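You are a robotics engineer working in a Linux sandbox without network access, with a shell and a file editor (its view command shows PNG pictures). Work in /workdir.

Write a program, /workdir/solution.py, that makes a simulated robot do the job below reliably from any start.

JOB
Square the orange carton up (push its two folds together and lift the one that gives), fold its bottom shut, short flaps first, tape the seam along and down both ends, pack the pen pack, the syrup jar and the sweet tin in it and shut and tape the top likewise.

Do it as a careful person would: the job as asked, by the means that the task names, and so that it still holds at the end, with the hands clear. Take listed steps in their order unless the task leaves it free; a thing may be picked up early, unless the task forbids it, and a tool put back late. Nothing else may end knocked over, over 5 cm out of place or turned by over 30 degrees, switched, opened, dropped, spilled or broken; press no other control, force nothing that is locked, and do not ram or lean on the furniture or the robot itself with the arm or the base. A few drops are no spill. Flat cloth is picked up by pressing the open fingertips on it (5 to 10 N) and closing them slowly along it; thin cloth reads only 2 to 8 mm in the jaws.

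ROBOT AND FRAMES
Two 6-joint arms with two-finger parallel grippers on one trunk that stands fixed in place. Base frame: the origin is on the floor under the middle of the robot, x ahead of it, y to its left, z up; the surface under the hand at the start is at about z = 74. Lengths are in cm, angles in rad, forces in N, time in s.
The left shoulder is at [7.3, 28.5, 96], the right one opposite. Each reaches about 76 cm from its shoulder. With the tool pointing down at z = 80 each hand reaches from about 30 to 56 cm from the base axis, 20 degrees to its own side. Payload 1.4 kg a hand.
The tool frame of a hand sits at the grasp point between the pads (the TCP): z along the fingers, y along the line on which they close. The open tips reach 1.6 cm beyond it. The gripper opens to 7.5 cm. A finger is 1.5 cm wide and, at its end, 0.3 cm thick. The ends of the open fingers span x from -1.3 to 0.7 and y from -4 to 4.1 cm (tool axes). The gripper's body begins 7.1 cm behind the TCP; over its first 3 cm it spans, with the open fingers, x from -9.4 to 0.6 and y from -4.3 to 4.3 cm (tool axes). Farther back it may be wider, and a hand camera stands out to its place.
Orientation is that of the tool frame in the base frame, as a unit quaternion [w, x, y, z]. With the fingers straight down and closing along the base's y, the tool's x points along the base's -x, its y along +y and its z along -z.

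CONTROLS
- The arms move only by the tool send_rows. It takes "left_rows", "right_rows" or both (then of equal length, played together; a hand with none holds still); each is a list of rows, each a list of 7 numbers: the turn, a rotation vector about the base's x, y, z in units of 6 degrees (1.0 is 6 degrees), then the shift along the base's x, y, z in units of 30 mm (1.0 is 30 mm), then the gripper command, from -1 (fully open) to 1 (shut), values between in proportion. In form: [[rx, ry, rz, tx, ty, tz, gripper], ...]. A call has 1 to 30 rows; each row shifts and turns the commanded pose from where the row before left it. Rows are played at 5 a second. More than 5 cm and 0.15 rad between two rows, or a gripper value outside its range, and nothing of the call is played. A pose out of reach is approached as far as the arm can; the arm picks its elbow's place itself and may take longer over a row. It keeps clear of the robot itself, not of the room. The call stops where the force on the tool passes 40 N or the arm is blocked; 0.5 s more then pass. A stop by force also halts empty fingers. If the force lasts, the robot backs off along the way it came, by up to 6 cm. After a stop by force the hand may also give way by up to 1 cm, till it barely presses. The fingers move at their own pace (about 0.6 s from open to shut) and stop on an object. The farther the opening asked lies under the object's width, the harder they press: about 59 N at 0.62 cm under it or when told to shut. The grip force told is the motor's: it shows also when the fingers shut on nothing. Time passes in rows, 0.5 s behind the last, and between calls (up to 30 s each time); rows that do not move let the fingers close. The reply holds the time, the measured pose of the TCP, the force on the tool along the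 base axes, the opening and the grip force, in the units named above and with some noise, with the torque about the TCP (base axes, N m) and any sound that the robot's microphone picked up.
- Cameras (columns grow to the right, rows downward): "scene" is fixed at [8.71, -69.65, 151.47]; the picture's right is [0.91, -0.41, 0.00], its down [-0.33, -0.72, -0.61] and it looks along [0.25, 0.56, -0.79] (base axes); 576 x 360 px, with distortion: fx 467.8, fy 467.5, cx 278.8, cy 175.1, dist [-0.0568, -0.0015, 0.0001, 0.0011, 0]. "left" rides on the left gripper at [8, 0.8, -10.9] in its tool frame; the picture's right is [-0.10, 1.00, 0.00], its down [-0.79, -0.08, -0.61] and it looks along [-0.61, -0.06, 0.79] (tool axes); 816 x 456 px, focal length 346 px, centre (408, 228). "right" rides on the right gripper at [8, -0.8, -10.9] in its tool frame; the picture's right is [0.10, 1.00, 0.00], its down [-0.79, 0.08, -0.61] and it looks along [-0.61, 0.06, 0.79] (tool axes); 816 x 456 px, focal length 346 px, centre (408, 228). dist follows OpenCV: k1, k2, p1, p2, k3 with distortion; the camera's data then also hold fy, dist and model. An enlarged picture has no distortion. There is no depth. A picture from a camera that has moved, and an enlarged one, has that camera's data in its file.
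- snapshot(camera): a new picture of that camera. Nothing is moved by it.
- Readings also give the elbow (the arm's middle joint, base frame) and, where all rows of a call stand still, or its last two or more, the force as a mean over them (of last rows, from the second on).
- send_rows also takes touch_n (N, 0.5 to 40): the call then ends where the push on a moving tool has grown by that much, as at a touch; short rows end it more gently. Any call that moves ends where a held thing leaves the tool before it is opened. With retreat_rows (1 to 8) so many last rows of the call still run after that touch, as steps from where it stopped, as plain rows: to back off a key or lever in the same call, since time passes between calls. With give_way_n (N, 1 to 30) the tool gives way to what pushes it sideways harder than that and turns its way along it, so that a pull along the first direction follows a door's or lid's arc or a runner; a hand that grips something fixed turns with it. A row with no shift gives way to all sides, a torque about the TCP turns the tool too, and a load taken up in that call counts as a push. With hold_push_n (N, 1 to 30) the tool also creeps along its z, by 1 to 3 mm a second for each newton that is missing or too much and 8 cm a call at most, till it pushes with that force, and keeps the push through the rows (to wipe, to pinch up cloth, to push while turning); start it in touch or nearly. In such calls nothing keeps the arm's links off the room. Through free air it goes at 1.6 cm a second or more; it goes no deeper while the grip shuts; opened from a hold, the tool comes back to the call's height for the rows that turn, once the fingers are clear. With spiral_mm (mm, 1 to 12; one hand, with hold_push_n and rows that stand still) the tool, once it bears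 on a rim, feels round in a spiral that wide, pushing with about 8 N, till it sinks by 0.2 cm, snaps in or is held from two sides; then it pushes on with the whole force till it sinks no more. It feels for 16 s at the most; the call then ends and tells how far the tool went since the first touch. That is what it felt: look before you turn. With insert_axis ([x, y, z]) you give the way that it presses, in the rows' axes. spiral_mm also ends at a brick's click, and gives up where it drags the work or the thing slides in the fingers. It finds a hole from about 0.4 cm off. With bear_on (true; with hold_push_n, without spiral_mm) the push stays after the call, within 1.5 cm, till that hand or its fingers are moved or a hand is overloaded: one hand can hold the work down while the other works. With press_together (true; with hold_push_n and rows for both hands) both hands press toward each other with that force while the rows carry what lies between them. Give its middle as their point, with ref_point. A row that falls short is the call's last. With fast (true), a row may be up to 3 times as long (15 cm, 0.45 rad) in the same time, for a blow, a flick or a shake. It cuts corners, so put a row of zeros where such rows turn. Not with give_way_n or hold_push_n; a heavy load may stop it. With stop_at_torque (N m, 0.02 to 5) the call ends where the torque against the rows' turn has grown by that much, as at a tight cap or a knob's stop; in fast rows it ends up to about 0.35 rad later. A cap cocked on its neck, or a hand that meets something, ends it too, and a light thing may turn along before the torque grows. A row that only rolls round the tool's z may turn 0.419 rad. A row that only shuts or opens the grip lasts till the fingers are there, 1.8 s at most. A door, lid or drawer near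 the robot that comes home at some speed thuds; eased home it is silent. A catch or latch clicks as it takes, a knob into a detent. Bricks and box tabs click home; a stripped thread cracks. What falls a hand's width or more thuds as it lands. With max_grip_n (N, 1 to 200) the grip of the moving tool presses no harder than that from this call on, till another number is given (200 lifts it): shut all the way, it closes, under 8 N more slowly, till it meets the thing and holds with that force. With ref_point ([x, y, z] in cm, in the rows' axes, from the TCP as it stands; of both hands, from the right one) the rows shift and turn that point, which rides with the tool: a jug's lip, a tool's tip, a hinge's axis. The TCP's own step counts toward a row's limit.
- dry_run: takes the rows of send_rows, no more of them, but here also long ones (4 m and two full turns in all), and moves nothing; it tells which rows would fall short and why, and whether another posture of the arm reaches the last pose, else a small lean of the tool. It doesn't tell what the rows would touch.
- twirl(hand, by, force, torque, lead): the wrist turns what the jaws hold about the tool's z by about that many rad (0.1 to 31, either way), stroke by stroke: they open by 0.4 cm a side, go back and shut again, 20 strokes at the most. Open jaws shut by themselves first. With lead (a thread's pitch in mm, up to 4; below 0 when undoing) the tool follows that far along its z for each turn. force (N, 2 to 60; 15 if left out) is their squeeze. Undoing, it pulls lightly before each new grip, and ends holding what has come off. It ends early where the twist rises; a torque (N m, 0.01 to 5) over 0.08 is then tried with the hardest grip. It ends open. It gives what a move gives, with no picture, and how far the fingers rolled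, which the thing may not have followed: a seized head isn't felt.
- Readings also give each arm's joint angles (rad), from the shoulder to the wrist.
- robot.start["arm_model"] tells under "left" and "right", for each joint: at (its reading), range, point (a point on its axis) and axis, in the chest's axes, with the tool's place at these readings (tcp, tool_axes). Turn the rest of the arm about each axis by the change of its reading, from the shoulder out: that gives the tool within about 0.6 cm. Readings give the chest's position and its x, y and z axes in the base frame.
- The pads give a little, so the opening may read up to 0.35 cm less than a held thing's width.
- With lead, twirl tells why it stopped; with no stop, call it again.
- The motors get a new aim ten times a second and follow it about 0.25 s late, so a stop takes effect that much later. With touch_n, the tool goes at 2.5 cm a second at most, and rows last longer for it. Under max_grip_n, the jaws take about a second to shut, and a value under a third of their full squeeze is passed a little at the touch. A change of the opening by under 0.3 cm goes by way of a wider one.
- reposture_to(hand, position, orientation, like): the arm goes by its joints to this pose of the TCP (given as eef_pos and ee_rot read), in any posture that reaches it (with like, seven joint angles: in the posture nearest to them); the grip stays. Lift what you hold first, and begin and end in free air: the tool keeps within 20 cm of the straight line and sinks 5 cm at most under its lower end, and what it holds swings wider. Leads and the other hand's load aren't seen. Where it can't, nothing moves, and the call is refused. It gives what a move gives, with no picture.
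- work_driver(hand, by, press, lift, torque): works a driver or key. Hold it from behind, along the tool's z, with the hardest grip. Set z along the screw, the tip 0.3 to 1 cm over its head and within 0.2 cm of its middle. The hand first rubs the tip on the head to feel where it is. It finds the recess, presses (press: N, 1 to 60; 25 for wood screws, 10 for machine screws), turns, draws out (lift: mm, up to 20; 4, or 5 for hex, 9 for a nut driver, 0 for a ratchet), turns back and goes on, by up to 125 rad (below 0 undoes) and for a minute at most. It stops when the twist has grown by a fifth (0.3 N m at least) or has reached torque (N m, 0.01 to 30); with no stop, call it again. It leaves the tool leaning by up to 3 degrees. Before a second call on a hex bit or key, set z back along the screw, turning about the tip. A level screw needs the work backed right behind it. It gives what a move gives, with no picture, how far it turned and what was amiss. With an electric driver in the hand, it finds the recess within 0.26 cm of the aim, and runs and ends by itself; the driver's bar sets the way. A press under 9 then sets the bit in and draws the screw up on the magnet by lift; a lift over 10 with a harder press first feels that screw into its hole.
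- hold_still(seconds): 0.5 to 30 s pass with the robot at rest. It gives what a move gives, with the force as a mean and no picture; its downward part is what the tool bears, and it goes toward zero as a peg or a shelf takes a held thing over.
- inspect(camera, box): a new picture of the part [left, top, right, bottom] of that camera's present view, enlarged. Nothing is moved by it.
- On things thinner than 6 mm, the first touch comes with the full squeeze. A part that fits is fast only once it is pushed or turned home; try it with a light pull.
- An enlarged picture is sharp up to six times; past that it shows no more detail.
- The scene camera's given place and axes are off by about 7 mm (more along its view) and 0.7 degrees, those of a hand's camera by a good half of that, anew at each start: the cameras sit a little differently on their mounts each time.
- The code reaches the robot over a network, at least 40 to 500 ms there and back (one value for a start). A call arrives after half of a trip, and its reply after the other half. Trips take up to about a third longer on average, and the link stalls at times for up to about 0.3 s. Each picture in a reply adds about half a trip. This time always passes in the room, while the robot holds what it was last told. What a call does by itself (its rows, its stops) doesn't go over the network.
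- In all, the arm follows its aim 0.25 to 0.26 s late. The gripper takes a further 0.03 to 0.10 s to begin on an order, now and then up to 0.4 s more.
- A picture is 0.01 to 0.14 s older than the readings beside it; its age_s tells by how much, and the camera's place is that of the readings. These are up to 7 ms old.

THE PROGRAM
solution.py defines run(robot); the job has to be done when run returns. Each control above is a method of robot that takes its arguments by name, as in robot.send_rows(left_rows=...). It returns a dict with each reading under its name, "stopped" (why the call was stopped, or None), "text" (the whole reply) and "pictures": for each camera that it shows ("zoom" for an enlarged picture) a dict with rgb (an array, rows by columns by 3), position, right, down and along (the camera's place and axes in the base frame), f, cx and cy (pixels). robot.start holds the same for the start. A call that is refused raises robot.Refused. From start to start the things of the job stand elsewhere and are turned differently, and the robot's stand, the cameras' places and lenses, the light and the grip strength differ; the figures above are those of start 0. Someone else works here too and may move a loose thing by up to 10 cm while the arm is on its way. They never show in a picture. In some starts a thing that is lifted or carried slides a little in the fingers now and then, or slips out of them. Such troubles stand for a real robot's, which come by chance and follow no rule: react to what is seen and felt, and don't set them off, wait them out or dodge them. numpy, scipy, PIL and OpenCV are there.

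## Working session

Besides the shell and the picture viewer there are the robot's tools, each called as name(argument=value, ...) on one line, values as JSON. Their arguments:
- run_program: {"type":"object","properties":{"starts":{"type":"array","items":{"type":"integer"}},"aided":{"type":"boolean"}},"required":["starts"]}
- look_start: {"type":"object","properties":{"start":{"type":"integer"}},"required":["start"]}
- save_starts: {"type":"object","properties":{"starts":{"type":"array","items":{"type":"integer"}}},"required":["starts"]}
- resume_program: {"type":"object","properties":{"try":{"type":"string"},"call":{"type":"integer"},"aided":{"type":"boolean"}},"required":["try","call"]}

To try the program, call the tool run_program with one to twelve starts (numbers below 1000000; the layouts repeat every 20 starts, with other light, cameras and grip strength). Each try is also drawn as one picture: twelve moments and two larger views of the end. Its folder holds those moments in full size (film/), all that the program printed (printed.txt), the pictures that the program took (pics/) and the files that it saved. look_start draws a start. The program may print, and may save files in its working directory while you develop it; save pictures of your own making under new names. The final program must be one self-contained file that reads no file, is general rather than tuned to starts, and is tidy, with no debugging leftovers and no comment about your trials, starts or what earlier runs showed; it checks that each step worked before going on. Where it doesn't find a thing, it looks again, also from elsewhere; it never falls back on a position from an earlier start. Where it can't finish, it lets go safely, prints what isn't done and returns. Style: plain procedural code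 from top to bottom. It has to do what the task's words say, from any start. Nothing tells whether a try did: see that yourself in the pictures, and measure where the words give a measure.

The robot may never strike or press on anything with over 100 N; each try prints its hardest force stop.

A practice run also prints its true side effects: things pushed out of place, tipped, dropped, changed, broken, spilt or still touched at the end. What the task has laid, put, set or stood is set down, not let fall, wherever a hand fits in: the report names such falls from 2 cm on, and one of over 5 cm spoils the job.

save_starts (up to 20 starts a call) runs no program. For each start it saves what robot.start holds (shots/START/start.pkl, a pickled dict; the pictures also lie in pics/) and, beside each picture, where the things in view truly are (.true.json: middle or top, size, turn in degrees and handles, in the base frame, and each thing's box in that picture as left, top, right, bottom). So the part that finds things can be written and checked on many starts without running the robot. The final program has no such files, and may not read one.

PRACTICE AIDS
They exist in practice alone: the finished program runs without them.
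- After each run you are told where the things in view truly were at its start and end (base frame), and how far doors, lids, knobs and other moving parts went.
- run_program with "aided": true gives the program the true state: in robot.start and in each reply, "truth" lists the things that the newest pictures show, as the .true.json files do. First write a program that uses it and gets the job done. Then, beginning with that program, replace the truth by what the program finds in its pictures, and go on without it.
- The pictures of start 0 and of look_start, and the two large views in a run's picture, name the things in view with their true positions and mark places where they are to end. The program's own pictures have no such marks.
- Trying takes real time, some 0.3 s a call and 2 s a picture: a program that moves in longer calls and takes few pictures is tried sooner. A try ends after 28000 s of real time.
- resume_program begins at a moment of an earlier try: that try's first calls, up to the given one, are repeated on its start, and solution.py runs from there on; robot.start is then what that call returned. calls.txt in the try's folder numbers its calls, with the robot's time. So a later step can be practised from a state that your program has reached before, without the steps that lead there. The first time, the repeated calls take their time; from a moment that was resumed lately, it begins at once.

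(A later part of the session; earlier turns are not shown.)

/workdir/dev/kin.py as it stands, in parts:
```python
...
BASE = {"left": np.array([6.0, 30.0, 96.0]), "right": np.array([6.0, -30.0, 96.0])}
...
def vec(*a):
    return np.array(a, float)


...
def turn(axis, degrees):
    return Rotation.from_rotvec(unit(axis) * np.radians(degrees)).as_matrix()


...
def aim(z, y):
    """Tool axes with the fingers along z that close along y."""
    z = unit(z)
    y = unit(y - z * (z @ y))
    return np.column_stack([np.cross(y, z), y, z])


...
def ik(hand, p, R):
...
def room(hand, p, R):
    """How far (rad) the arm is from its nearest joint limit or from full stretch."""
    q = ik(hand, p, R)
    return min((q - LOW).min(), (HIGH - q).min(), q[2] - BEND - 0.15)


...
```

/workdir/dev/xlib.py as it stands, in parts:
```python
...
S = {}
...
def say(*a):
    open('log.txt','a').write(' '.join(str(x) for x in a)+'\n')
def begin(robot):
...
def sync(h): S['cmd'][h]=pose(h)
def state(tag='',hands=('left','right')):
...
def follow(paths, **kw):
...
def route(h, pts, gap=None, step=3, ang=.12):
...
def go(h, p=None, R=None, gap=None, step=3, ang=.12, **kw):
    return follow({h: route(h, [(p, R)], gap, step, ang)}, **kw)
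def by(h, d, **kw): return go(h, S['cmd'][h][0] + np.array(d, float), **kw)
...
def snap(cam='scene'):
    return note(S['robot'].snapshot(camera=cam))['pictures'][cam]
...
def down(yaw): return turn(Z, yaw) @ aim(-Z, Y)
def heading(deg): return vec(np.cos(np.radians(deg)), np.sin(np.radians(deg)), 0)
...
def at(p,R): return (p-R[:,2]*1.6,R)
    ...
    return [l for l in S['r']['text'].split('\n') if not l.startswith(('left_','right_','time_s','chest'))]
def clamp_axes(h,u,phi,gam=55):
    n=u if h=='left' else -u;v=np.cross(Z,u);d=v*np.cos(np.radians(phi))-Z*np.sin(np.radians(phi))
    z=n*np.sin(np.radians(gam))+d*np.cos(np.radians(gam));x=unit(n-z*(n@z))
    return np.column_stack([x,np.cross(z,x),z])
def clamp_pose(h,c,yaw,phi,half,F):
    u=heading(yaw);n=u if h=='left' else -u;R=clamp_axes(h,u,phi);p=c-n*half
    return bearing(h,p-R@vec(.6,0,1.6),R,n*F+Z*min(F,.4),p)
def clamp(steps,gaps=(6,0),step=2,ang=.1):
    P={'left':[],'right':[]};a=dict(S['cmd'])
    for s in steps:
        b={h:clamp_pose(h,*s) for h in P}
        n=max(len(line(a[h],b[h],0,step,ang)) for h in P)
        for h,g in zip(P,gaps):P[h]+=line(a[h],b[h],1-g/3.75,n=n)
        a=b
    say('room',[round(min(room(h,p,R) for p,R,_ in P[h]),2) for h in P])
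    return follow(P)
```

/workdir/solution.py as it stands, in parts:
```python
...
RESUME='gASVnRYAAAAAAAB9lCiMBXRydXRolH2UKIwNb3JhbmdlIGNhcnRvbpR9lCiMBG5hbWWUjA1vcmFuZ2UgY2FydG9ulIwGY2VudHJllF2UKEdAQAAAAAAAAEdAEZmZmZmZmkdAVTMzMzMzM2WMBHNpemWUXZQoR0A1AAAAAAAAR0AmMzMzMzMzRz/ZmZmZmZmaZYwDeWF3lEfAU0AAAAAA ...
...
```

```bash
cd /workdir && ./lg; ./sheet - 4 0 8 .85
```

```text
room [np.float64(-0.0), np.float64(0.0)]
room [np.float64(-0.02), np.float64(0.35)]
STOP stopped in row 3 (left hand): the force on the tool passed its limit at 40 N (the readings are from after the stop); the commanded pose is now the measured one
43 near L(27.2 11.6 78.9) F(0.1 0.0 0.2) g6.0 R(35.8 -14.5 84.4) F(-0.1 -0.2 -0.0)  rb=1 rw=84 C(32.0 4.4 84.8)-77,84
room [np.float64(-0.03), np.float64(0.38)]
44 press lw80.3 L(29.2 6.2 80.4) F(0.3 -1.0 -0.3) g6.0 R(34.7 -11.8 85.4) F(0.1 2.4 -0.3)  rb=1 rw=80 C(31.9 5.0 84.7)-77,80
room [np.float64(-0.0), np.float64(0.38)]
46 half L(31.7 4.2 93.1) F(1.1 -3.3 0.1) g6.0 R(38.1 -12.7 93.3) F(-0.9 3.0 0.3)  lt=2 rb=1 rw=61 C(35.7 4.0 90.0)-148,107
room [np.float64(-0.0), np.float64(-0.0)]
48 turned L(32.0 2.9 91.3) F(0.6 -0.7 0.0) g6.0 R(45.3 -12.2 85.8) F(-1.4 0.3 -0.2)  bb=1 bt=1 lt=2 rb=1 rw=59 C(40.3 4.1 88.5)-126,116
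room [np.float64(-0.0), np.float64(0.0)]
50 down L(32.4 2.8 90.2) F(0.8 -1.6 -1.0) g6.0 R(45.1 -12.3 84.4) F(-1.9 0.8 -0.3)  bb=2 bt=1 lt=3 rb=1 rw=56 C(40.8 3.9 88.0)-122,118
room [np.float64(-0.01), np.float64(-0.0)]
52 free lw63.5 L(31.2 7.5 88.2) F(0.6 -0.2 -0.2) g6.0 R(48.6 -17.8 82.0) F(-1.5 -0.4 0.7)  bb=1 bt=1 lb=2 lt=2 rb=1 rw=64 C(41.2 -0.4 88.4)-92,144
orange carton [41.2, -0.4, 88.4] None
pen pack [52.5, 2.1, 75.1] None
inside None None
syrup jar [55.7, 31.8, 75.9] None
sweet tin [44.6, 18.7, 75.4] None
back wall [42.2, -13.9, 81.1] 116.5
back bottom flap [51.5, -13.6, 82.0] 1.3
front bottom flap [50.6, -0.2, 89.2] 0.0
left wall [42.1, 1.5, 78.4] 63.5
left bottom flap [51.0, 1.6, 79.3] 1.9
right wall [41.4, -15.8, 91.0] 63.5
right bottom flap [50.3, -15.5, 91.7] 0.7
back top flap [32.9, -14.1, 80.3] 1.4
front top flap [31.9, -0.7, 87.5] -0.1
left top flap [33.1, 1.2, 77.7] 1.5
right top flap [32.4, -16.0, 90.2] 0.0
red tape gun [40.1, -46.3, 76.9] None
leaflet [76.0, -16.7, 87.3] None
52 80.7 s snapshot
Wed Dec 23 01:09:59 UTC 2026
/workdir/runs/023_start18 5
```

View /workdir/v/a.png

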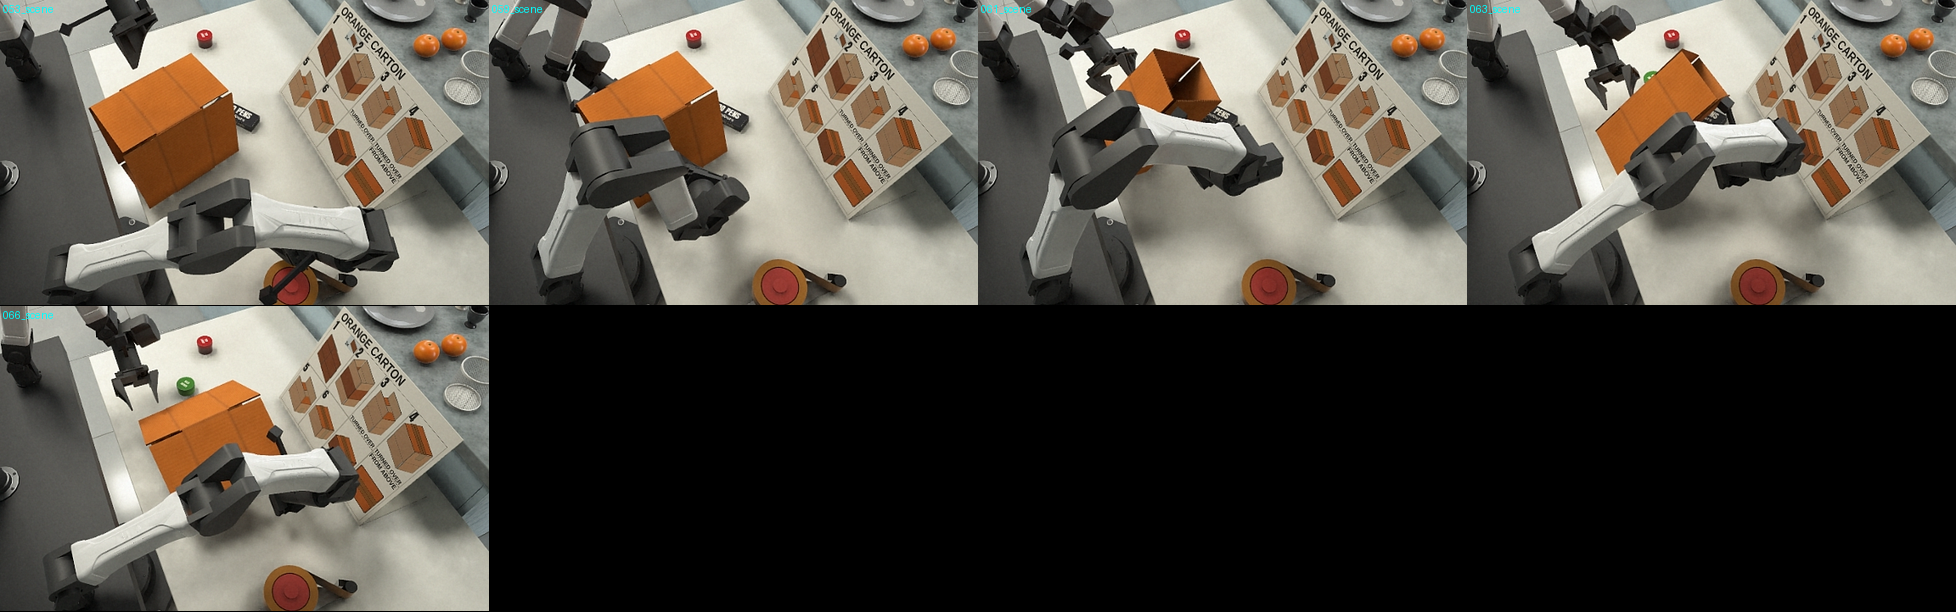

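```bash
cd /workdir && cat > dev/reach3.py <<'E'
exec(open('dev/kin.py').read());RESUME='';exec(open('dev/xlib.py').read())
for c,yaw in(((34,-3),-77),((40,-3),-70),((40,-3),-90),((40,-10),-80)):
  for h in BASE:
    for gam in(45,55):
      s=''
      for phi in(0,15,35,60,90,105,125):
        u=heading(yaw);n=u if h=='left' else -u;R=clamp_axes(h,u,phi,gam);p=vec(*c,86)-n*7.85-R[:,2]*1.6
        q=np.degrees(ik(h,p,R));s+=f' |{phi}: {room(h,p,R):.2f} {q[3]:.0f} {q[4]-90:.0f} {q[5]:.0f}'
      print(c,yaw,h[0],gam,s)
E
python3 dev/reach3.py
```

```text
(34, -3) -77 l 45  |0: -0.98 -144 -10 -90 |15: -0.61 -123 -8 -102 |35: 0.03 -83 -0 -116 |60: -0.19 -41 15 -129 |90: -0.32 -7 35 -136 |105: -0.33 8 44 -137 |125: -0.29 28 55 -135
(34, -3) -77 l 55  |0: -0.93 -141 10 -90 |15: -0.64 -125 11 -101 |35: -0.14 -96 16 -114 |60: -0.17 -60 27 -128 |90: -0.37 -27 43 -139 |105: -0.43 -13 51 -143 |125: -0.48 5 61 -145
(34, -3) -77 r 45  |0: -0.59 -122 -54 90 |15: -0.04 -91 -54 86 |35: 0.39 -44 -52 82 |60: 0.66 2 -48 80 |90: 0.65 44 -45 81 |105: 0.46 62 -43 82 |125: 0.07 84 -42 84
(34, -3) -77 r 55  |0: -0.44 -113 -66 90 |15: 0.12 -81 -66 83 |35: 0.43 -37 -63 76 |60: 0.51 6 -59 73 |90: 0.59 45 -54 75 |105: 0.46 62 -52 76 |125: 0.11 82 -50 80
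(40, -3) -70 l 45  |0: -0.72 -129 -15 -90 |15: -0.34 -108 -13 -103 |35: -0.01 -74 -5 -119 |60: -0.25 -39 11 -132 |90: -0.42 -9 32 -142 |105: -0.46 4 42 -144 |125: -0.46 22 54 -145
(40, -3) -70 l 55  |0: -0.69 -128 4 -90 |15: -0.41 -112 5 -102 |35: 0.02 -87 11 -116 |60: -0.24 -57 22 -131 |90: -0.48 -30 39 -146 |105: -0.58 -19 48 -151 |125: -0.68 -5 59 -157
(40, -3) -70 r 45  |0: -0.20 -99 -63 90 |15: 0.40 -65 -62 80 |35: 0.53 -21 -58 72 |60: 0.65 22 -51 68 |90: 0.42 64 -43 71 |105: 0.07 84 -40 73 |125: -0.47 115 -37 77
(40, -3) -70 r 55  |0: -0.08 -93 -74 90 |15: 0.27 -53 -72 74 |35: 0.36 -8 -68 62 |60: 0.49 32 -60 59 |90: 0.33 69 -52 64 |105: 0.03 86 -49 68 |125: -0.39 111 -45 73
(40, -3) -90 l 45  |0: -0.49 -116 24 -90 |15: -0.12 -95 25 -96 |35: 0.27 -61 28 -102 |60: 0.17 -21 35 -108 |90: 0.12 21 43 -111 |105: 0.14 41 47 -110 |125: 0.19 68 51 -107
(40, -3) -90 l 55  |0: -0.39 -110 39 -90 |15: -0.07 -92 40 -95 |35: 0.29 -64 42 -102 |60: 0.18 -29 46 -108 |90: 0.11 11 53 -112 |105: 0.11 31 56 -111 |125: 0.15 57 60 -109
(40, -3) -90 r 45  |0: -0.57 -120 -38 90 |15: -0.14 -96 -38 92 |35: 0.38 -57 -39 95 |60: 0.36 -13 -42 97 |90: 0.36 31 -45 97 |105: 0.37 51 -46 97 |125: 0.20 76 -47 96
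(40, -3) -90 r 55  |0: -0.43 -113 -51 90 |15: -0.05 -91 -52 91 |35: 0.43 -57 -52 93 |60: 0.41 -17 -53 95 |90: 0.40 26 -55 95 |105: 0.41 46 -56 95 |125: 0.31 70 -56 94
(40, -10) -80 l 45  |0: -0.43 -113 -7 -90 |15: -0.09 -93 -5 -102 |35: 0.04 -65 1 -116 |60: -0.19 -33 15 -129 |90: -0.36 -2 33 -139 |105: -0.41 13 43 -141 |125: -0.41 33 54 -141
(40, -10) -80 l 55  |0: -0.40 -111 10 -90 |15: -0.14 -96 11 -101 |35: 0.06 -74 16 -114 |60: -0.19 -47 26 -129 |90: -0.43 -20 41 -143 |105: -0.53 -8 49 -148 |125: -0.62 7 60 -154
(40, -10) -80 r 45  |0: -0.36 -108 -65 90 |15: 0.31 -70 -64 78 |35: 0.50 -23 -59 68 |60: 0.64 20 -51 66 |90: 0.51 59 -43 69 |105: 0.20 76 -40 72 |125: -0.19 99 -37 76
(40, -10) -80 r 55  |0: -0.23 -101 -76 90 |15: 0.24 -54 -74 70 |35: 0.34 -7 -69 57 |60: 0.48 30 -60 56 |90: 0.42 64 -51 61 |105: 0.16 79 -48 66 |125: -0.18 98 -44 72
```

```bash
cd /workdir && python3 - <<'E'
s=open('dev/xlib.py').read()
s=s.replace("""def clamp_axes(h,u,phi,gam=55):
""","""def clamp_axes(h,u,phi,gam=52):
    if h=='left': return aim(u*np.sin(1.0)-Z*np.cos(1.0),-u)
""").replace("gaps=(6,0)","gaps=(0,6)").replace("p-R@vec(.6,0,1.6),R,n*F","p-R@vec(.6*(h=='right'),0,1.6),R,n*F")
open('dev/xlib.py','w').write(s)
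E
./mk 22 40 <<'E'
def run(robot):
    begin(robot)
    T=S['truth'];c=(np.array(T['orange carton']['centre'])+T['back wall']['centre'])/2;yaw=-77
    by('left',[0,5,0])
    clamp([(c,yaw,20,13,0)],step=3);clamp([(c,yaw,20,9,0)]);state('near')
    clamp([(c,yaw,20,7.85,0),(c,yaw,20,7.85,6)],step=.6,ang=.04);state(f'press lw{T["left wall"]["now"]}');snap()
    e=vec(38,-5,74+13.1)
    st=[]
    for k in range(0,11):
        a=np.radians(9*k);p=c+(e-c)*k/10;p[2]=74+1.5+10.85*np.cos(a)+13.1*np.sin(a);st.append((p,yaw+.2*k,20+9*k,7.85,6))
    clamp(st[:6]);state('half');snap();clamp(st[6:]);state('turned');snap()
    clamp([(e-Z*.3,-75,110,7.85,6)],step=.5);state('down')
    clamp([(e-Z*.3,-75,110,7.85,0),(e,-75,100,12,0)],step=.8);snap();state(f'free lw{T["left wall"]["now"]}')
    for k in T: say(k,T[k].get('centre'),T[k].get('now'))
E
```

```text
(no output)
```

resume_program(try="022_start18", call=40, aided=true)

```text
start 18: the program ran to its end; ended at 79 s after 12 calls; force stops 0; side effects: none; picture: runs/024_start18/film.png
truly, at the start (base frame, cm): orange carton middle [33.8, -3.1, 74.2], turned -76.0 degrees; pen pack middle [52.5, 2.1, 75.1], turned -57.0 degrees; orange carton inside top [29.0, -4.3, 81.8], turned -76.0 degrees; syrup jar middle [55.7, 31.8, 75.9], turned -92.0 degrees; sweet tin middle [44.6, 18.7, 75.4], turned 117.0 degrees; orange carton back wall middle [37.5, -17.7, 75.1], turned to 178.0 degrees (shut 90.0, open 0.0); orange carton back bottom flap middle [28.4, -20.0, 75.1], turned to 0.0 degrees (shut 90.0, open 0.0); orange carton front bottom flap middle [24.7, -5.4, 74.2], turned to 0.0 degrees (shut 90.0, open 0.0); orange carton left wall middle [33.1, -0.2, 74.8], turned to 2.0 degrees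 (shut 90.0, open 0.0); orange carton left bottom flap middle [24.3, -2.4, 74.8], turned to 0.0 degrees (shut 90.0, open 0.0); orange carton right wall middle [38.2, -20.6, 74.4], turned to 2.0 degrees (shut 90.0, open 0.0); orange carton right bottom flap middle [29.5, -22.8, 74.4], turned to -0.0 degrees (shut 90.0, open 0.0); orange carton back top flap middle [46.6, -15.4, 75.1], turned to 0.0 degrees (shut 90.0, open 0.0); orange carton front top flap middle [42.9, -0.8, 74.2], turned to 0.0 degrees (shut 90.0, open 0.0); orange carton left top flap middle [41.8, 2.0, 74.8], turned to 0.0 degrees (shut 90.0, open 0.0); orange carton right top flap middle [46.9, -18.4, 74.4], turned to -0.0 degrees (shut 90.0, open 0.0)
truly, at the end (base frame, cm): orange carton middle [36.7, 3.0, 87.1], turned -166.0 degrees; pen pack middle [52.5, 2.1, 75.1], turned -57.0 degrees; orange carton inside top [38.6, -4.5, 92.1], turned -166.0 degrees; syrup jar middle [55.7, 31.8, 75.9], turned -92.0 degrees; sweet tin middle [44.6, 18.7, 75.4], turned 117.0 degrees; orange carton back wall middle [41.0, -11.8, 87.1], turned to 87.9 degrees (shut 90.0, open 0.0); orange carton back top flap middle [41.0, -11.8, 77.8], turned to 0.0 degrees (shut 90.0, open 0.0); orange carton front bottom flap middle [36.7, 3.0, 96.5], turned to 0.0 degrees (shut 90.0, open 0.0); orange carton back bottom flap middle [41.0, -11.8, 96.5], turned to 0.0 degrees (shut 90.0, open 0.0); orange carton front top flap middle [36.7, 2.9, 77.8], turned to 1.8 degrees (shut 90.0, open 0.0); orange carton right wall middle [28.5, -7.0, 87.1], turned to 92.1 degrees (shut 90.0, open 0.0); orange carton left wall middle [49.2, -1.8, 87.1], turned to 92.1 degrees (shut 90.0, open 0.0); orange carton right bottom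 flap middle [28.5, -7.0, 96.1], turned to 0.7 degrees (shut 90.0, open 0.0); orange carton right top flap middle [28.5, -7.0, 78.2], turned to 0.1 degrees (shut 90.0, open 0.0); orange carton left top flap middle [49.2, -1.8, 78.2], turned to 0.0 degrees (shut 90.0, open 0.0); orange carton left bottom flap middle [49.2, -1.8, 96.1], turned to 0.0 degrees (shut 90.0, open 0.0)
truly, parts that move: orange carton back wall turns from 90 (shut) to 0 (open) degrees: 178 at the start, 87.4 to 178 on the way, 87.9 at the end; orange carton back bottom flap turns from 90 (shut) to 0 (open) degrees: 0 at the start, 0 to 0 on the way, 0 at the end; orange carton front bottom flap turns from 90 (shut) to 0 (open) degrees: 0 at the start, 0 to 0 on the way, 0 at the end; orange carton left wall turns from 90 (shut) to 0 (open) degrees: 2 at the start, 2 to 92.6 on the way, 92.1 at the end; orange carton left bottom flap turns from 90 (shut) to 0 (open) degrees: 0 at the start, 0 to 0 on the way, 0 at the end; orange carton right wall turns from 90 (shut) to 0 (open) degrees: 2 at the start, 2 to 92.6 on the way, 92.1 at the end; orange carton right bottom flap turns from 90 (shut) to 0 (open) degrees: -0 at the start, -0 to 0.7 on the way, 0.7 at the end; orange carton back top flap turns from 90 (shut) to 0 (open) degrees: 0 at the start, 0 to 0 on the way, 0 at the end
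```

```bash
cd /workdir && ./lg; ./sheet - 4 1 8 .85
```

```text
room [np.float64(0.5), np.float64(0.02)]
room [np.float64(0.51), np.float64(0.3)]
43 near L(31.2 7.2 85.6) F(0.4 -2.1 -0.5)  R(35.4 -12.7 84.6) F(-8.0 -12.7 -6.3) g5.97 rb=1 rw=84 C(32.0 4.4 84.8)-77,84
room [np.float64(0.55), np.float64(0.23)]
44 press lw91.0 L(31.7 6.1 85.7) F(1.3 -7.8 -0.3)  R(35.3 -11.7 84.7) F(-10.1 -7.1 -6.0) g5.97 rb=1 rw=91 C(32.2 4.8 84.9)104,91
room [np.float64(0.59), np.float64(0.31)]
46 half L(33.6 5.3 92.6) F(1.9 -8.4 -0.0)  R(37.7 -12.4 92.3) F(-9.5 -6.9 4.5) g5.97 rw=92 C(34.3 4.1 91.7)-166,89
room [np.float64(0.74), np.float64(0.05)]
48 turned L(35.6 4.2 89.3) F(2.6 -9.1 0.7)  R(40.4 -13.2 88.8) F(-4.4 -0.8 5.2) g5.97 rw=92 C(36.5 3.2 88.1)-165,87
room [np.float64(0.75), np.float64(0.06)]
50 down L(35.8 4.1 88.3) F(2.8 -9.8 -0.3)  R(40.5 -13.3 87.4) F(-3.6 0.8 4.0) g5.97 ft=2 rb=1 rw=93 C(36.7 3.0 87.1)-166,89
room [np.float64(0.66), np.float64(0.11)]
52 free lw92.1 L(34.7 7.9 87.8) F(-0.5 1.2 1.3)  R(41.2 -17.0 87.0) F(-1.9 -7.4 5.0) g5.97 ft=2 rb=1 rw=92 C(36.7 3.0 87.1)-166,90
orange carton [36.7, 3.0, 87.1] None
pen pack [52.5, 2.1, 75.1] None
inside None None
syrup jar [55.7, 31.8, 75.9] None
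sweet tin [44.6, 18.7, 75.4] None
back wall [41.0, -11.8, 87.1] 87.9
back bottom flap [41.0, -11.8, 96.5] 0.0
front bottom flap [36.7, 3.0, 96.5] 0.0
left wall [49.2, -1.8, 87.1] 92.1
left bottom flap [49.2, -1.8, 96.1] 0.0
right wall [28.5, -7.0, 87.1] 92.1
right bottom flap [28.5, -7.0, 96.1] 0.7
back top flap [41.0, -11.8, 77.8] 0.0
front top flap [36.7, 2.9, 77.8] 1.8
left top flap [49.2, -1.8, 78.2] 0.0
right top flap [28.5, -7.0, 78.2] 0.1
red tape gun [40.1, -46.3, 76.9] None
leaflet [76.0, -16.7, 87.3] None
52 78.8 s snapshot
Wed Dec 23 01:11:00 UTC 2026
/workdir/runs/024_start18 4
```

View /workdir/v/a.png

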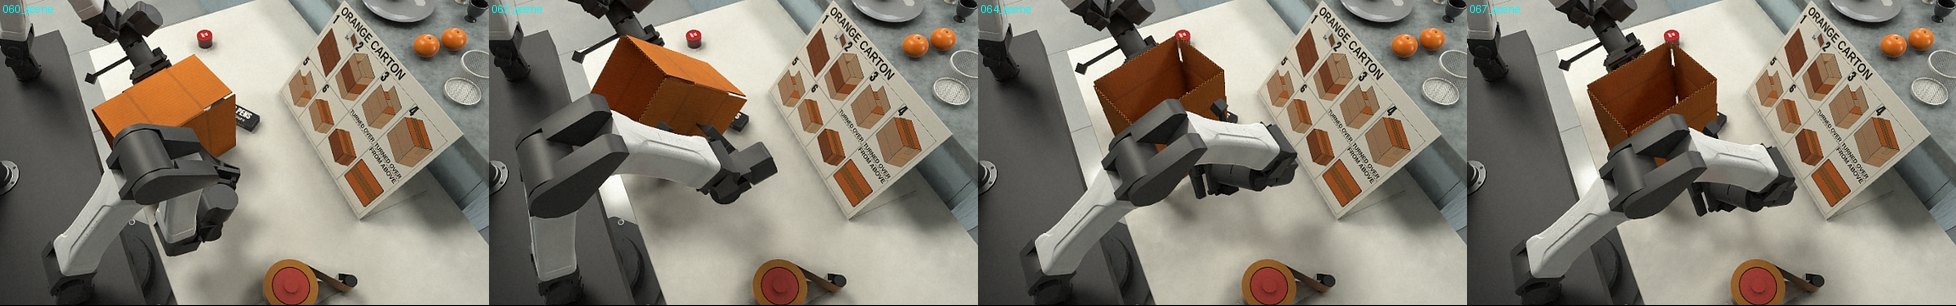

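```bash
cd /workdir
cat >> dev/xlib.py <<'E'
def leaned(yaw,t): return turn(heading(yaw+90),-t)@down(yaw)
def least_lean(h,p,yaw,lo=0):
    for t in range(lo,80,2):
        if room(h,*at(p,leaned(yaw,t)))>.15: return t
    say('no lean',p);return 60
def flaps(w='bottom'): return ' '.join(f"{k[0]}{S['truth'][k+' '+w+' flap']['now']:.0f}"+('' if k+' '+w+' flap' in S['seen'] else '?') for k in('right','left','front','back'))
def resync(h):
    by(h,[0,0,.3]);by(h,[0,0,-.3]);sync(h)
E
./mk 24 52 <<'E'
def run(robot):
    begin(robot)
    T=S['truth'];c=vec(38.85,-4.4,92.3);s=heading(14);u=heading(-76)
    follow({'left':route('left',[(vec(32,20,98),None)]),'right':route('right',[(vec(36,-24,92),None),(vec(26,-22,98),leaned(14,35))],gap=0)})
    resync('right');resync('left')
    def arc(side,a,r): return c+side*s*(10.5-r*np.sin(np.radians(a)))+Z*r*np.cos(np.radians(a))
    def to(p,lo,tag,step=1.2):
        t=least_lean('right',p,14,lo);go('right',*at(p,leaned(14,t)),step=step);state(f'{tag} t{t} '+flaps(),['right'])
    to(arc(-1,-30,6.5),36,'pre',3)
    for a,r,lo in((30,6,36),(60,5.5,30),(90,5,20),(110,4.5,14),(130,4.5,10),(145,4.5,10)): to(arc(-1,a,r),lo,f'a{a}')
    to(c+Z*12,10,'up',2);snap();state(flaps(),[])
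    to(c+s*14+Z*10,10,'over',2);to(arc(1,-35,6),10,'pre')
    for a,r,lo in((0,5,0),(30,5,0),(60,5,0),(90,4.5,0),(110,4.5,0),(130,4.5,0),(145,4.5,0)): to(arc(1,a,r),lo,f'a{a}')
    to(c+Z*12,10,'up',2);snap();state(flaps(),[]);snap('right')
E
```

```text
(no output)
```

resume_program(try="024_start18", call=52, aided=true)

```text
start 18: the program ran to its end; ended at 113 s after 26 calls; force stops 0; side effects: none; picture: runs/025_start18/film.png
truly, at the start (base frame, cm): orange carton middle [33.8, -3.1, 74.2], turned -76.0 degrees; pen pack middle [52.5, 2.1, 75.1], turned -57.0 degrees; orange carton inside top [29.0, -4.3, 81.8], turned -76.0 degrees; syrup jar middle [55.7, 31.8, 75.9], turned -92.0 degrees; sweet tin middle [44.6, 18.7, 75.4], turned 117.0 degrees; orange carton back wall middle [37.5, -17.7, 75.1], turned to 178.0 degrees (shut 90.0, open 0.0); orange carton back bottom flap middle [28.4, -20.0, 75.1], turned to 0.0 degrees (shut 90.0, open 0.0); orange carton front bottom flap middle [24.7, -5.4, 74.2], turned to 0.0 degrees (shut 90.0, open 0.0); orange carton left wall middle [33.1, -0.2, 74.8], turned to 2.0 degrees (shut 90.0, open 0.0); orange carton left bottom flap middle [24.3, -2.4, 74.8], turned to 0.0 degrees (shut 90.0, open 0.0); orange carton right wall middle [38.2, -20.6, 74.4], turned to 2.0 degrees (shut 90.0, open 0.0); orange carton right bottom flap middle [29.5, -22.8, 74.4], turned to -0.0 degrees (shut 90.0, open 0.0); orange carton back top flap middle [46.6, -15.4, 75.1], turned to 0.0 degrees (shut 90.0, open 0.0); orange carton front top flap middle [42.9, -0.8, 74.2], turned to 0.0 degrees (shut 90.0, open 0.0); orange carton left top flap middle [41.8, 2.0, 74.8], turned to 0.0 degrees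 (shut 90.0, open 0.0); orange carton right top flap middle [46.9, -18.4, 74.4], turned to -0.0 degrees (shut 90.0, open 0.0)
truly, at the end (base frame, cm): orange carton middle [47.0, 6.1, 87.1], turned -162.0 degrees; pen pack middle [60.4, 4.5, 75.1], turned -81.0 degrees; orange carton inside top [49.3, -1.2, 92.1], turned -162.0 degrees; syrup jar middle [55.7, 31.8, 75.9], turned -92.0 degrees; sweet tin middle [44.6, 18.7, 75.4], turned 117.0 degrees; orange carton right bottom flap middle [38.7, -4.6, 96.1], turned to 10.9 degrees (shut 90.0, open 0.0); orange carton back bottom flap middle [49.4, -9.2, 96.5], turned to -1.5 degrees (shut 90.0, open 0.0); orange carton front bottom flap middle [47.0, 6.1, 96.5], turned to 0.0 degrees (shut 90.0, open 0.0); orange carton right wall middle [38.0, -4.7, 87.1], turned to 81.1 degrees (shut 90.0, open 0.0); orange carton back wall middle [49.4, -9.1, 87.1], turned to 98.9 degrees (shut 90.0, open 0.0); orange carton left bottom flap middle [58.4, 1.7, 96.1], turned to 0.0 degrees (shut 90.0, open 0.0); orange carton right top flap middle [38.0, -4.7, 78.2], turned to 0.1 degrees (shut 90.0, open 0.0); orange carton left wall middle [58.4, 1.7, 87.1], turned to 81.1 degrees (shut 90.0, open 0.0); orange carton front top flap middle [47.0, 6.0, 77.8], turned to 0.8 degrees (shut 90.0, open 0.0); orange carton back top flap middle [49.3, -9.0, 77.8], turned to 1.1 degrees (shut 90.0, open 0.0); orange carton left top flap middle [58.3, 1.7, 78.2], turned to 0.2 degrees (shut 90.0, open 0.0)
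truly, parts that move: orange carton back wall turns from 90 (shut) to 0 (open) degrees: 178 at the start, 87.4 to 178 on the way, 98.9 at the end; orange carton back bottom flap turns from 90 (shut) to 0 (open) degrees: 0 at the start, -1.6 to 0 on the way, -1.5 at the end; orange carton front bottom flap turns from 90 (shut) to 0 (open) degrees: 0 at the start, 0 to 0 on the way, 0 at the end; orange carton left wall turns from 90 (shut) to 0 (open) degrees: 2 at the start, 2 to 92.6 on the way, 81.1 at the end; orange carton left bottom flap turns from 90 (shut) to 0 (open) degrees: 0 at the start, 0 to 0 on the way, 0 at the end; orange carton right wall turns from 90 (shut) to 0 (open) degrees: 2 at the start, 2 to 92.6 on the way, 81.1 at the end; orange carton right bottom flap turns from 90 (shut) to 0 (open) degrees: -0 at the start, -0 to 28.7 on the way, 10.9 at the end; orange carton back top flap turns from 90 (shut) to 0 (open) degrees: 0 at the start, 0 to 1.1 on the way, 1.1 at the end
```

```bash
cd /workdir && ./lg; ./sheet - 4 1 8 .85
```

```text
58 pre t36 r1 l0 f0 b0 R(24.6 -8.0 99.0) F(-0.7 -0.7 1.4)  ft=2 rb=1 rw=92 C(36.7 3.0 87.1)-166,90
59 a30 t36 r3 l0 f0 b0 R(30.3 -6.6 98.7) F(0.5 0.3 -0.8)  ft=1 rb=3 rw=87 C(40.4 4.2 87.1)-165,90
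60 a60 t30 r3 l0 f0 b0 R(32.2 -6.1 96.5) F(0.2 0.2 -0.8)  ft=1 rb=3 rw=84 C(43.2 5.2 87.1)-164,90
61 a90 t20 r6 l0 f0 b0 R(33.0 -5.8 94.4) F(0.4 0.4 -2.9)  ft=1 rb=6 rw=82 C(45.7 6.1 87.1)-164,90
62 a110 t14 r12 l0 f0 b0 R(33.1 -5.8 94.1) F(-0.1 1.7 -8.3)  ft=1 rb=12 rw=82 C(45.7 6.1 87.1)-164,90
63 a130 t10 r22 l0 f0 b-0 R(33.4 -5.5 93.3) F(-1.6 1.6 -9.4)  ft=1 rb=22 rw=82 C(45.7 6.1 87.1)-164,90
64 a145 t10 r29 l0 f0 b-2 R(33.0 -5.7 92.1) F(-2.1 1.4 -7.8)  bb=-2 ft=1 rb=29 rw=82 C(45.7 6.1 87.1)-164,90
65 up t24 r11 l0 f0 b-2 R(38.1 -4.5 105.7) F(-0.1 -0.4 0.2)  bb=-2 bt=1 ft=1 rb=11 rw=81 C(47.0 6.1 87.1)-162,90
66 r11 l0 f0 b-2 bb=-2 bt=1 ft=1 rb=11 rw=81 C(47.0 6.1 87.1)-162,90
67 over t38 r11 l0 f0 b-2 R(51.3 -1.4 103.6) F(0.7 0.0 -0.2)  bb=-2 bt=1 ft=1 rb=11 rw=81 C(47.0 6.1 87.1)-162,90
68 pre t32 r11 l0 f0 b-2 R(51.5 -1.3 98.8) F(-0.1 0.2 -0.7)  bb=-2 bt=1 ft=1 rb=11 rw=81 C(47.0 6.1 87.1)-162,90
69 a0 t24 r11 l0 f0 b-2 R(48.7 -2.2 99.0) F(-0.0 0.2 -0.5)  bb=-2 bt=1 ft=1 rb=11 rw=81 C(47.0 6.1 87.1)-162,90
70 a30 t20 r11 l0 f0 b-2 R(46.1 -2.8 97.8) F(-0.4 0.2 1.1)  bb=-2 bt=1 ft=1 rb=11 rw=81 C(47.0 6.1 87.1)-162,90
71 a60 t14 r11 l0 f0 b-2 R(44.5 -3.0 96.7) F(-0.5 -0.0 -1.0)  bb=-2 bt=1 ft=1 rb=11 rw=81 C(47.0 6.1 87.1)-162,90
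72 a90 t12 r11 l0 f0 b-2 R(44.3 -3.2 94.1) F(-0.4 0.2 -0.5)  bb=-2 bt=1 ft=1 rb=11 rw=81 C(47.0 6.1 87.1)-162,90
73 a110 t10 r11 l0 f0 b-2 R(44.4 -3.0 92.6) F(-0.6 0.0 -0.7)  bb=-2 bt=1 ft=1 rb=11 rw=81 C(47.0 6.1 87.1)-162,90
74 a130 t10 r11 l0 f0 b-2 R(45.1 -2.8 91.1) F(-0.3 0.0 -0.3)  bb=-2 bt=1 ft=1 rb=11 rw=81 C(47.0 6.1 87.1)-162,90
75 a145 t10 r11 l0 f0 b-2 R(46.0 -2.7 90.2) F(-0.8 -0.3 0.0)  bb=-2 bt=1 ft=1 rb=11 rw=81 C(47.0 6.1 87.1)-162,90
76 up t24 r11 l0 f0 b-2 R(38.2 -4.5 105.5) F(-0.1 -0.4 1.0)  bb=-2 bt=1 ft=1 rb=11 rw=81 C(47.0 6.1 87.1)-162,90
77 r11 l0 f0 b-2 bb=-2 bt=1 ft=1 rb=11 rw=81 C(47.0 6.1 87.1)-162,90
78 113.1 s snapshot
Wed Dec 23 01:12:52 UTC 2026
/workdir/runs/025_start18 3
```

View /workdir/v/a.png

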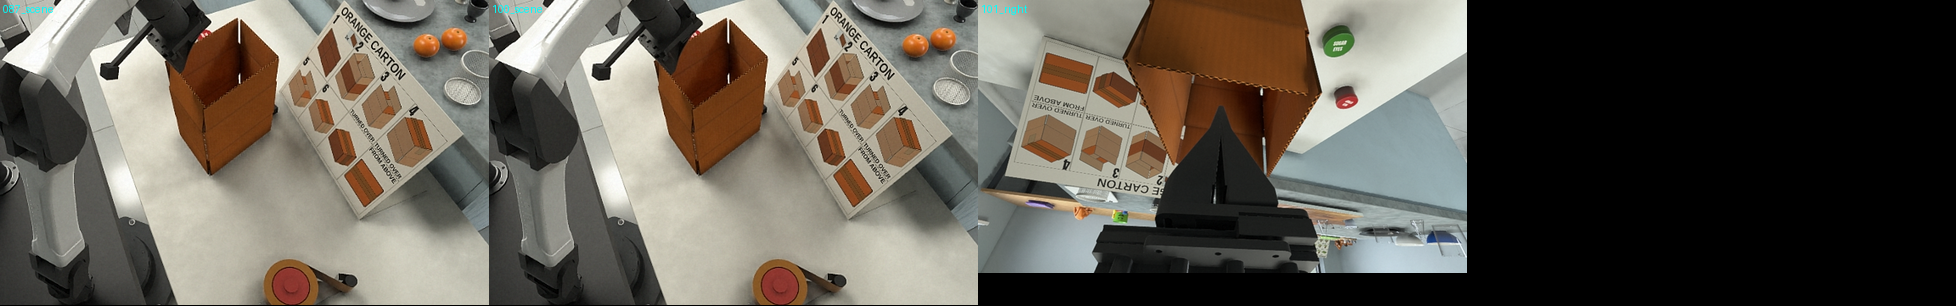

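```bash
cd /workdir && ./mk 25 57 <<'E'
def run(robot):
    begin(robot);sync('left');sync('right')
    T=S['truth'];c=vec(38.85,-4.4,92.3);s=heading(14);u=heading(-76)
    def pt(side,i,z): return c+side*s*(10.5-i)+Z*z
    def to(p,lo,tag,step=1.0):
        t=least_lean('right',p,14,lo);go('right',*at(p,leaned(14,t)),step=step);state(f'{tag} t{t} '+flaps(),['right'])
    to(pt(-1,-4,10)+u*10,0,'pre',3)
    to(pt(-1,-3.5,8),0,'pre',3)
    for i,z in((-2.6,6.0),(-1,5.3),(1,4.8),(3,4),(4.2,2),(4.5,0),(4,-2),(3.2,-3.5)): to(pt(-1,i,z),0,f'{i} {z}')
    to(c+Z*12,10,'up',2);snap();state(flaps(),[])
    to(pt(1,-3.5,10),50,'over',2);to(pt(1,-3.5,8),50,'pre')
    for i,z,lo in((-2.6,6.3,50),(-1,5.6,50),(1,5.1,50),(3,4.2,46),(4.2,2,30),(4.5,0,20),(4,-2,10),(3.2,-3.5,10)): to(pt(1,i,z),lo,f'{i} {z}')
    to(c+Z*12,10,'up',2);snap();state(flaps(),[]);snap('right')
E
```

```text
(no output)
```

resume_program(try="025_start18", call=57, aided=true)

```text
start 18: the program ran to its end; ended at 118 s after 25 calls; force stops 0; side effects: none; picture: runs/026_start18/film.png
truly, at the start (base frame, cm): orange carton middle [33.8, -3.1, 74.2], turned -76.0 degrees; pen pack middle [52.5, 2.1, 75.1], turned -57.0 degrees; orange carton inside top [29.0, -4.3, 81.8], turned -76.0 degrees; syrup jar middle [55.7, 31.8, 75.9], turned -92.0 degrees; sweet tin middle [44.6, 18.7, 75.4], turned 117.0 degrees; orange carton back wall middle [37.5, -17.7, 75.1], turned to 178.0 degrees (shut 90.0, open 0.0); orange carton back bottom flap middle [28.4, -20.0, 75.1], turned to 0.0 degrees (shut 90.0, open 0.0); orange carton front bottom flap middle [24.7, -5.4, 74.2], turned to 0.0 degrees (shut 90.0, open 0.0); orange carton left wall middle [33.1, -0.2, 74.8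], turned to 2.0 degrees (shut 90.0, open 0.0); orange carton left bottom flap middle [24.3, -2.4, 74.8], turned to 0.0 degrees (shut 90.0, open 0.0); orange carton right wall middle [38.2, -20.6, 74.4], turned to 2.0 degrees (shut 90.0, open 0.0); orange carton right bottom flap middle [29.5, -22.8, 74.4], turned to -0.0 degrees (shut 90.0, open 0.0); orange carton back top flap middle [46.6, -15.4, 75.1], turned to 0.0 degrees (shut 90.0, open 0.0); orange carton front top flap middle [42.9, -0.8, 74.2], turned to 0.0 degrees (shut 90.0, open 0.0); orange carton left top flap middle [41.8, 2.0, 74.8], turned to 0.0 degrees (shut 90.0, open 0.0); orange carton right top flap middle [46.9, -18.4, 74.4], turned to -0.0 degrees (shut 90.0, open 0.0)
truly, at the end (base frame, cm): orange carton middle [44.4, 5.0, 87.1], turned -162.0 degrees; pen pack middle [57.9, 4.2, 75.1], turned -77.0 degrees; orange carton inside top [46.7, -2.3, 92.1], turned -162.0 degrees; syrup jar middle [55.7, 31.8, 75.9], turned -92.0 degrees; sweet tin middle [44.6, 18.7, 75.4], turned 117.0 degrees; orange carton right bottom flap middle [37.3, -5.4, 95.9], turned to 21.8 degrees (shut 90.0, open 0.0); orange carton back bottom flap middle [47.9, -10.1, 96.5], turned to -1.1 degrees (shut 90.0, open 0.0); orange carton front bottom flap middle [44.4, 5.0, 96.5], turned to 0.0 degrees (shut 90.0, open 0.0); orange carton right wall middle [36.0, -5.8, 87.1], turned to 85.3 degrees (shut 90.0, open 0.0); orange carton back wall middle [47.9, -10.0, 87.1], turned to 94.7 degrees (shut 90.0, open 0.0); orange carton left bottom flap middle [56.3, 0.7, 96.1], turned to 0.0 degrees (shut 90.0, open 0.0); orange carton left wall middle [56.3, 0.7, 87.1], turned to 85.3 degrees (shut 90.0, open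 0.0); orange carton right top flap middle [36.0, -5.7, 78.2], turned to 0.1 degrees (shut 90.0, open 0.0); orange carton front top flap middle [44.4, 4.9, 77.8], turned to 1.0 degrees (shut 90.0, open 0.0); orange carton back top flap middle [47.9, -10.0, 77.8], turned to 0.3 degrees (shut 90.0, open 0.0); orange carton left top flap middle [56.3, 0.7, 78.2], turned to 0.5 degrees (shut 90.0, open 0.0)
truly, parts that move: orange carton back wall turns from 90 (shut) to 0 (open) degrees: 178 at the start, 87.9 to 178 on the way, 94.7 at the end; orange carton back bottom flap turns from 90 (shut) to 0 (open) degrees: 0 at the start, -1.2 to 0 on the way, -1.1 at the end; orange carton front bottom flap turns from 90 (shut) to 0 (open) degrees: 0 at the start, 0 to 0 on the way, 0 at the end; orange carton left wall turns from 90 (shut) to 0 (open) degrees: 2 at the start, 2 to 92.1 on the way, 85.3 at the end; orange carton left bottom flap turns from 90 (shut) to 0 (open) degrees: 0 at the start, 0 to 0 on the way, 0 at the end; orange carton right wall turns from 90 (shut) to 0 (open) degrees: 2 at the start, 2 to 92.1 on the way, 85.3 at the end; orange carton right bottom flap turns from 90 (shut) to 0 (open) degrees: -0 at the start, -0 to 45.6 on the way, 21.8 at the end; orange carton back top flap turns from 90 (shut) to 0 (open) degrees: 0 at the start, 0 to 0.3 on the way, 0.3 at the end
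```

```bash
cd /workdir && ./lg; ./sheet - 4 0 8 .85
```

```text
58 pre t12 r1 l0 f0 b0 R(26.8 -17.9 103.8) F(-0.4 0.4 0.8)  ft=2 rb=1 rw=92 C(36.7 3.0 87.1)-166,90
59 pre t8 r1 l0 f0 b0 R(24.9 -8.0 101.8) F(0.1 -0.1 0.2)  ft=2 rb=1 rw=92 C(36.7 3.0 87.1)-166,90
60 -2.6 6.0 t4 r1 l0 f0 b0 R(25.9 -7.7 99.9) F(-0.1 0.2 -0.0)  ft=2 rb=1 rw=92 C(36.7 3.0 87.1)-166,90
61 -1 5.3 t2 r5 l0 f0 b0 R(27.1 -7.5 99.6) F(0.2 0.4 -2.0)  ft=2 rb=5 rw=91 C(37.0 3.1 87.1)-166,90
62 1 4.8 t2 r10 l0 f0 b0 R(28.7 -7.1 99.6) F(0.9 0.7 -4.3)  ft=1 rb=10 rw=86 C(38.5 3.5 87.1)-166,90
63 3 4 t2 r24 l0 f0 b0 R(30.4 -6.8 99.1) F(1.1 1.0 -5.3)  ft=1 rb=24 rw=86 C(38.5 3.5 87.1)-166,90
64 4.2 2 t0 r41 l0 f0 b-0 R(32.1 -6.3 97.0) F(0.3 0.9 -4.9)  ft=1 rb=41 rw=86 C(39.3 3.6 87.1)-166,90
65 4.5 0 t0 r43 l0 f0 b-1 R(32.4 -6.1 95.2) F(0.2 0.8 -5.7)  bb=-1 ft=1 rb=43 rw=86 C(40.9 4.1 87.1)-164,90
66 4 -2 t0 r46 l0 f0 b-1 R(32.1 -6.2 93.8) F(0.2 1.1 -9.3)  bb=-1 ft=1 rb=46 rw=85 C(41.7 4.2 87.1)-164,90
67 3.2 -3.5 t0 r43 l0 f0 b-1 R(32.0 -6.1 93.7) F(-0.7 1.6 -16.1)  bb=-1 ft=1 rb=43 rw=85 C(41.7 4.2 87.1)-164,90
68 up t24 r22 l0 f0 b-1 R(38.2 -4.5 105.8) F(0.3 -0.1 0.1)  bb=-1 ft=1 rb=22 rw=85 C(44.4 5.0 87.1)-162,90
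69 r22 l0 f0 b-1 bb=-1 ft=1 rb=22 rw=85 C(44.4 5.0 87.1)-162,90
70 over t50 r22 l0 f0 b-1 R(51.1 -1.2 103.6) F(1.5 0.3 -0.7)  bb=-1 ft=1 rb=22 rw=85 C(44.4 5.0 87.1)-162,90
71 pre t50 r22 l0 f0 b-1 R(51.1 -1.2 101.2) F(0.8 0.2 0.1)  bb=-1 ft=1 rb=22 rw=85 C(44.4 5.0 87.1)-162,90
72 -2.6 6.3 t50 r22 l0 f0 b-1 R(50.4 -1.5 99.2) F(0.2 0.1 1.0)  bb=-1 ft=1 rb=22 rw=85 C(44.4 5.0 87.1)-162,90
73 -1 5.6 t50 r22 l0 f0 b-1 R(48.9 -2.0 98.5) F(-0.6 -0.1 1.0)  bb=-1 ft=1 rb=22 rw=85 C(44.4 5.0 87.1)-162,90
74 1 5.1 t50 r22 l0 f0 b-1 R(47.0 -2.7 98.0) F(-0.8 -0.3 1.3)  bb=-1 ft=1 rb=22 rw=85 C(44.4 5.0 87.1)-162,90
75 3 4.2 t46 r22 l0 f0 b-1 R(45.3 -3.1 97.4) F(-1.2 -0.1 1.3)  bb=-1 ft=1 rb=22 rw=85 C(44.4 5.0 87.1)-162,90
76 4.2 2 t30 r22 l0 f0 b-1 R(44.1 -3.1 95.7) F(-0.6 0.2 0.1)  bb=-1 ft=1 rb=22 rw=85 C(44.4 5.0 87.1)-162,90
77 4.5 0 t20 r22 l0 f0 b-1 R(44.1 -3.2 93.8) F(-0.3 -0.0 -0.3)  bb=-1 ft=1 rb=22 rw=85 C(44.4 5.0 87.1)-162,90
78 4 -2 t10 r22 l0 f0 b-1 R(44.9 -2.9 92.0) F(-0.2 0.1 -0.4)  bb=-1 ft=1 rb=22 rw=85 C(44.4 5.0 87.1)-162,90
79 3.2 -3.5 t10 r22 l0 f0 b-1 R(45.7 -3.0 90.7) F(0.1 0.6 -1.1)  bb=-1 ft=1 rb=22 rw=85 C(44.4 5.0 87.1)-162,90
80 up t24 r22 l0 f0 b-1 R(38.3 -4.7 105.2) F(-0.4 -0.4 2.2)  bb=-1 ft=1 rb=22 rw=85 C(44.4 5.0 87.1)-162,90
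81 r22 l0 f0 b-1 bb=-1 ft=1 rb=22 rw=85 C(44.4 5.0 87.1)-162,90
82 117.4 s snapshot
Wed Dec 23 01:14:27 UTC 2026
/workdir/runs/026_start18 3
```

View /workdir/v/a.png

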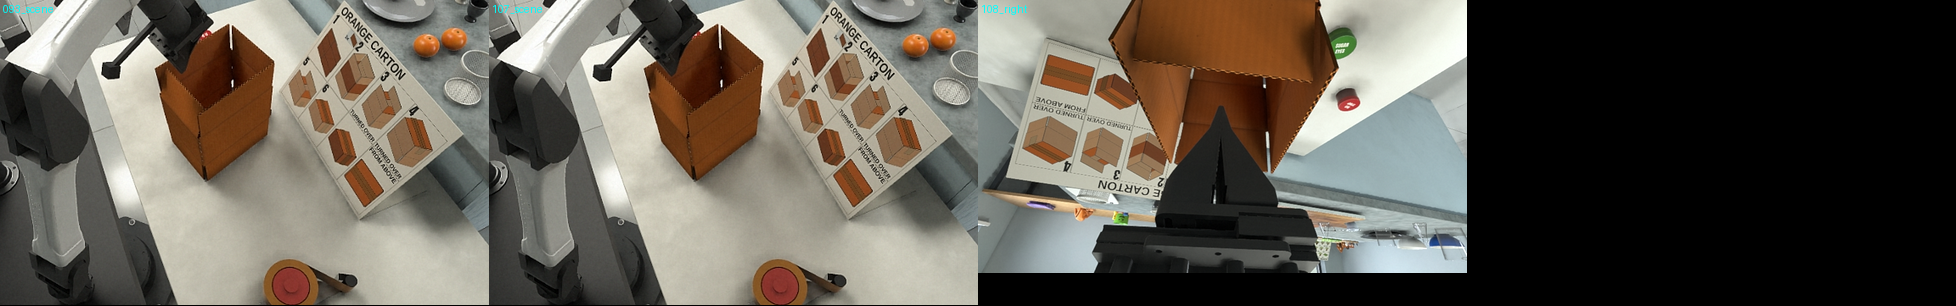

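```bash
cd /workdir && ./mk 25 57 <<'E'
def run(robot):
    begin(robot);sync('left');sync('right')
    T=S['truth'];c=vec(38.85,-4.4,92.3);s=heading(14);u=heading(-76)
    pl=c-u*7.7-s*1+Z*4;t=least_lean('left',pl+Z*5,14);RL=leaned(14,t);say('lt',t)
    go('left',*at(pl+Z*6-u*9,RL),gap=5);go('left',*at(pl+Z*6,RL));go('left',*at(pl,RL),step=1.5);go('left',gap=0);state('pinch '+flaps())
    def arc(side,a,r): return c+u*2+side*s*(10.5-r*np.sin(np.radians(a)))+Z*r*np.cos(np.radians(a))
    def to(p,lo,tag,step=1.2):
        t=least_lean('right',p,14,lo);go('right',*at(p,turn(s,10)@leaned(14,t)),step=step);state(f'{tag} t{t} '+flaps())
    to(arc(-1,-35,6.5)+u*8,25,'pre',3);to(arc(-1,-35,6.5),25,'pre',3)
    for a,r,lo in((30,6,25),(60,5.5,25),(90,5,20),(110,4.7,14),(130,4.7,10),(145,4.7,10)): to(arc(-1,a,r),lo,f'a{a}')
    snap()
    to(arc(-1,20,11),10,'up',2);snap();state(flaps(),[])
    to(arc(1,-20,10.5),10,'over',2);to(arc(1,-35,6.5),10,'pre')
    for a,r,lo in((0,5.5,0),(30,5.5,0),(60,5.5,0),(90,5,0),(110,4.7,0),(130,4.7,0),(145,4.7,0)): to(arc(1,a,r),lo,f'a{a}')
    snap()
    to(c+Z*12+u*3,10,'up',2);snap();state(flaps(),[]);snap('right')
E
```

```text
(no output)
```

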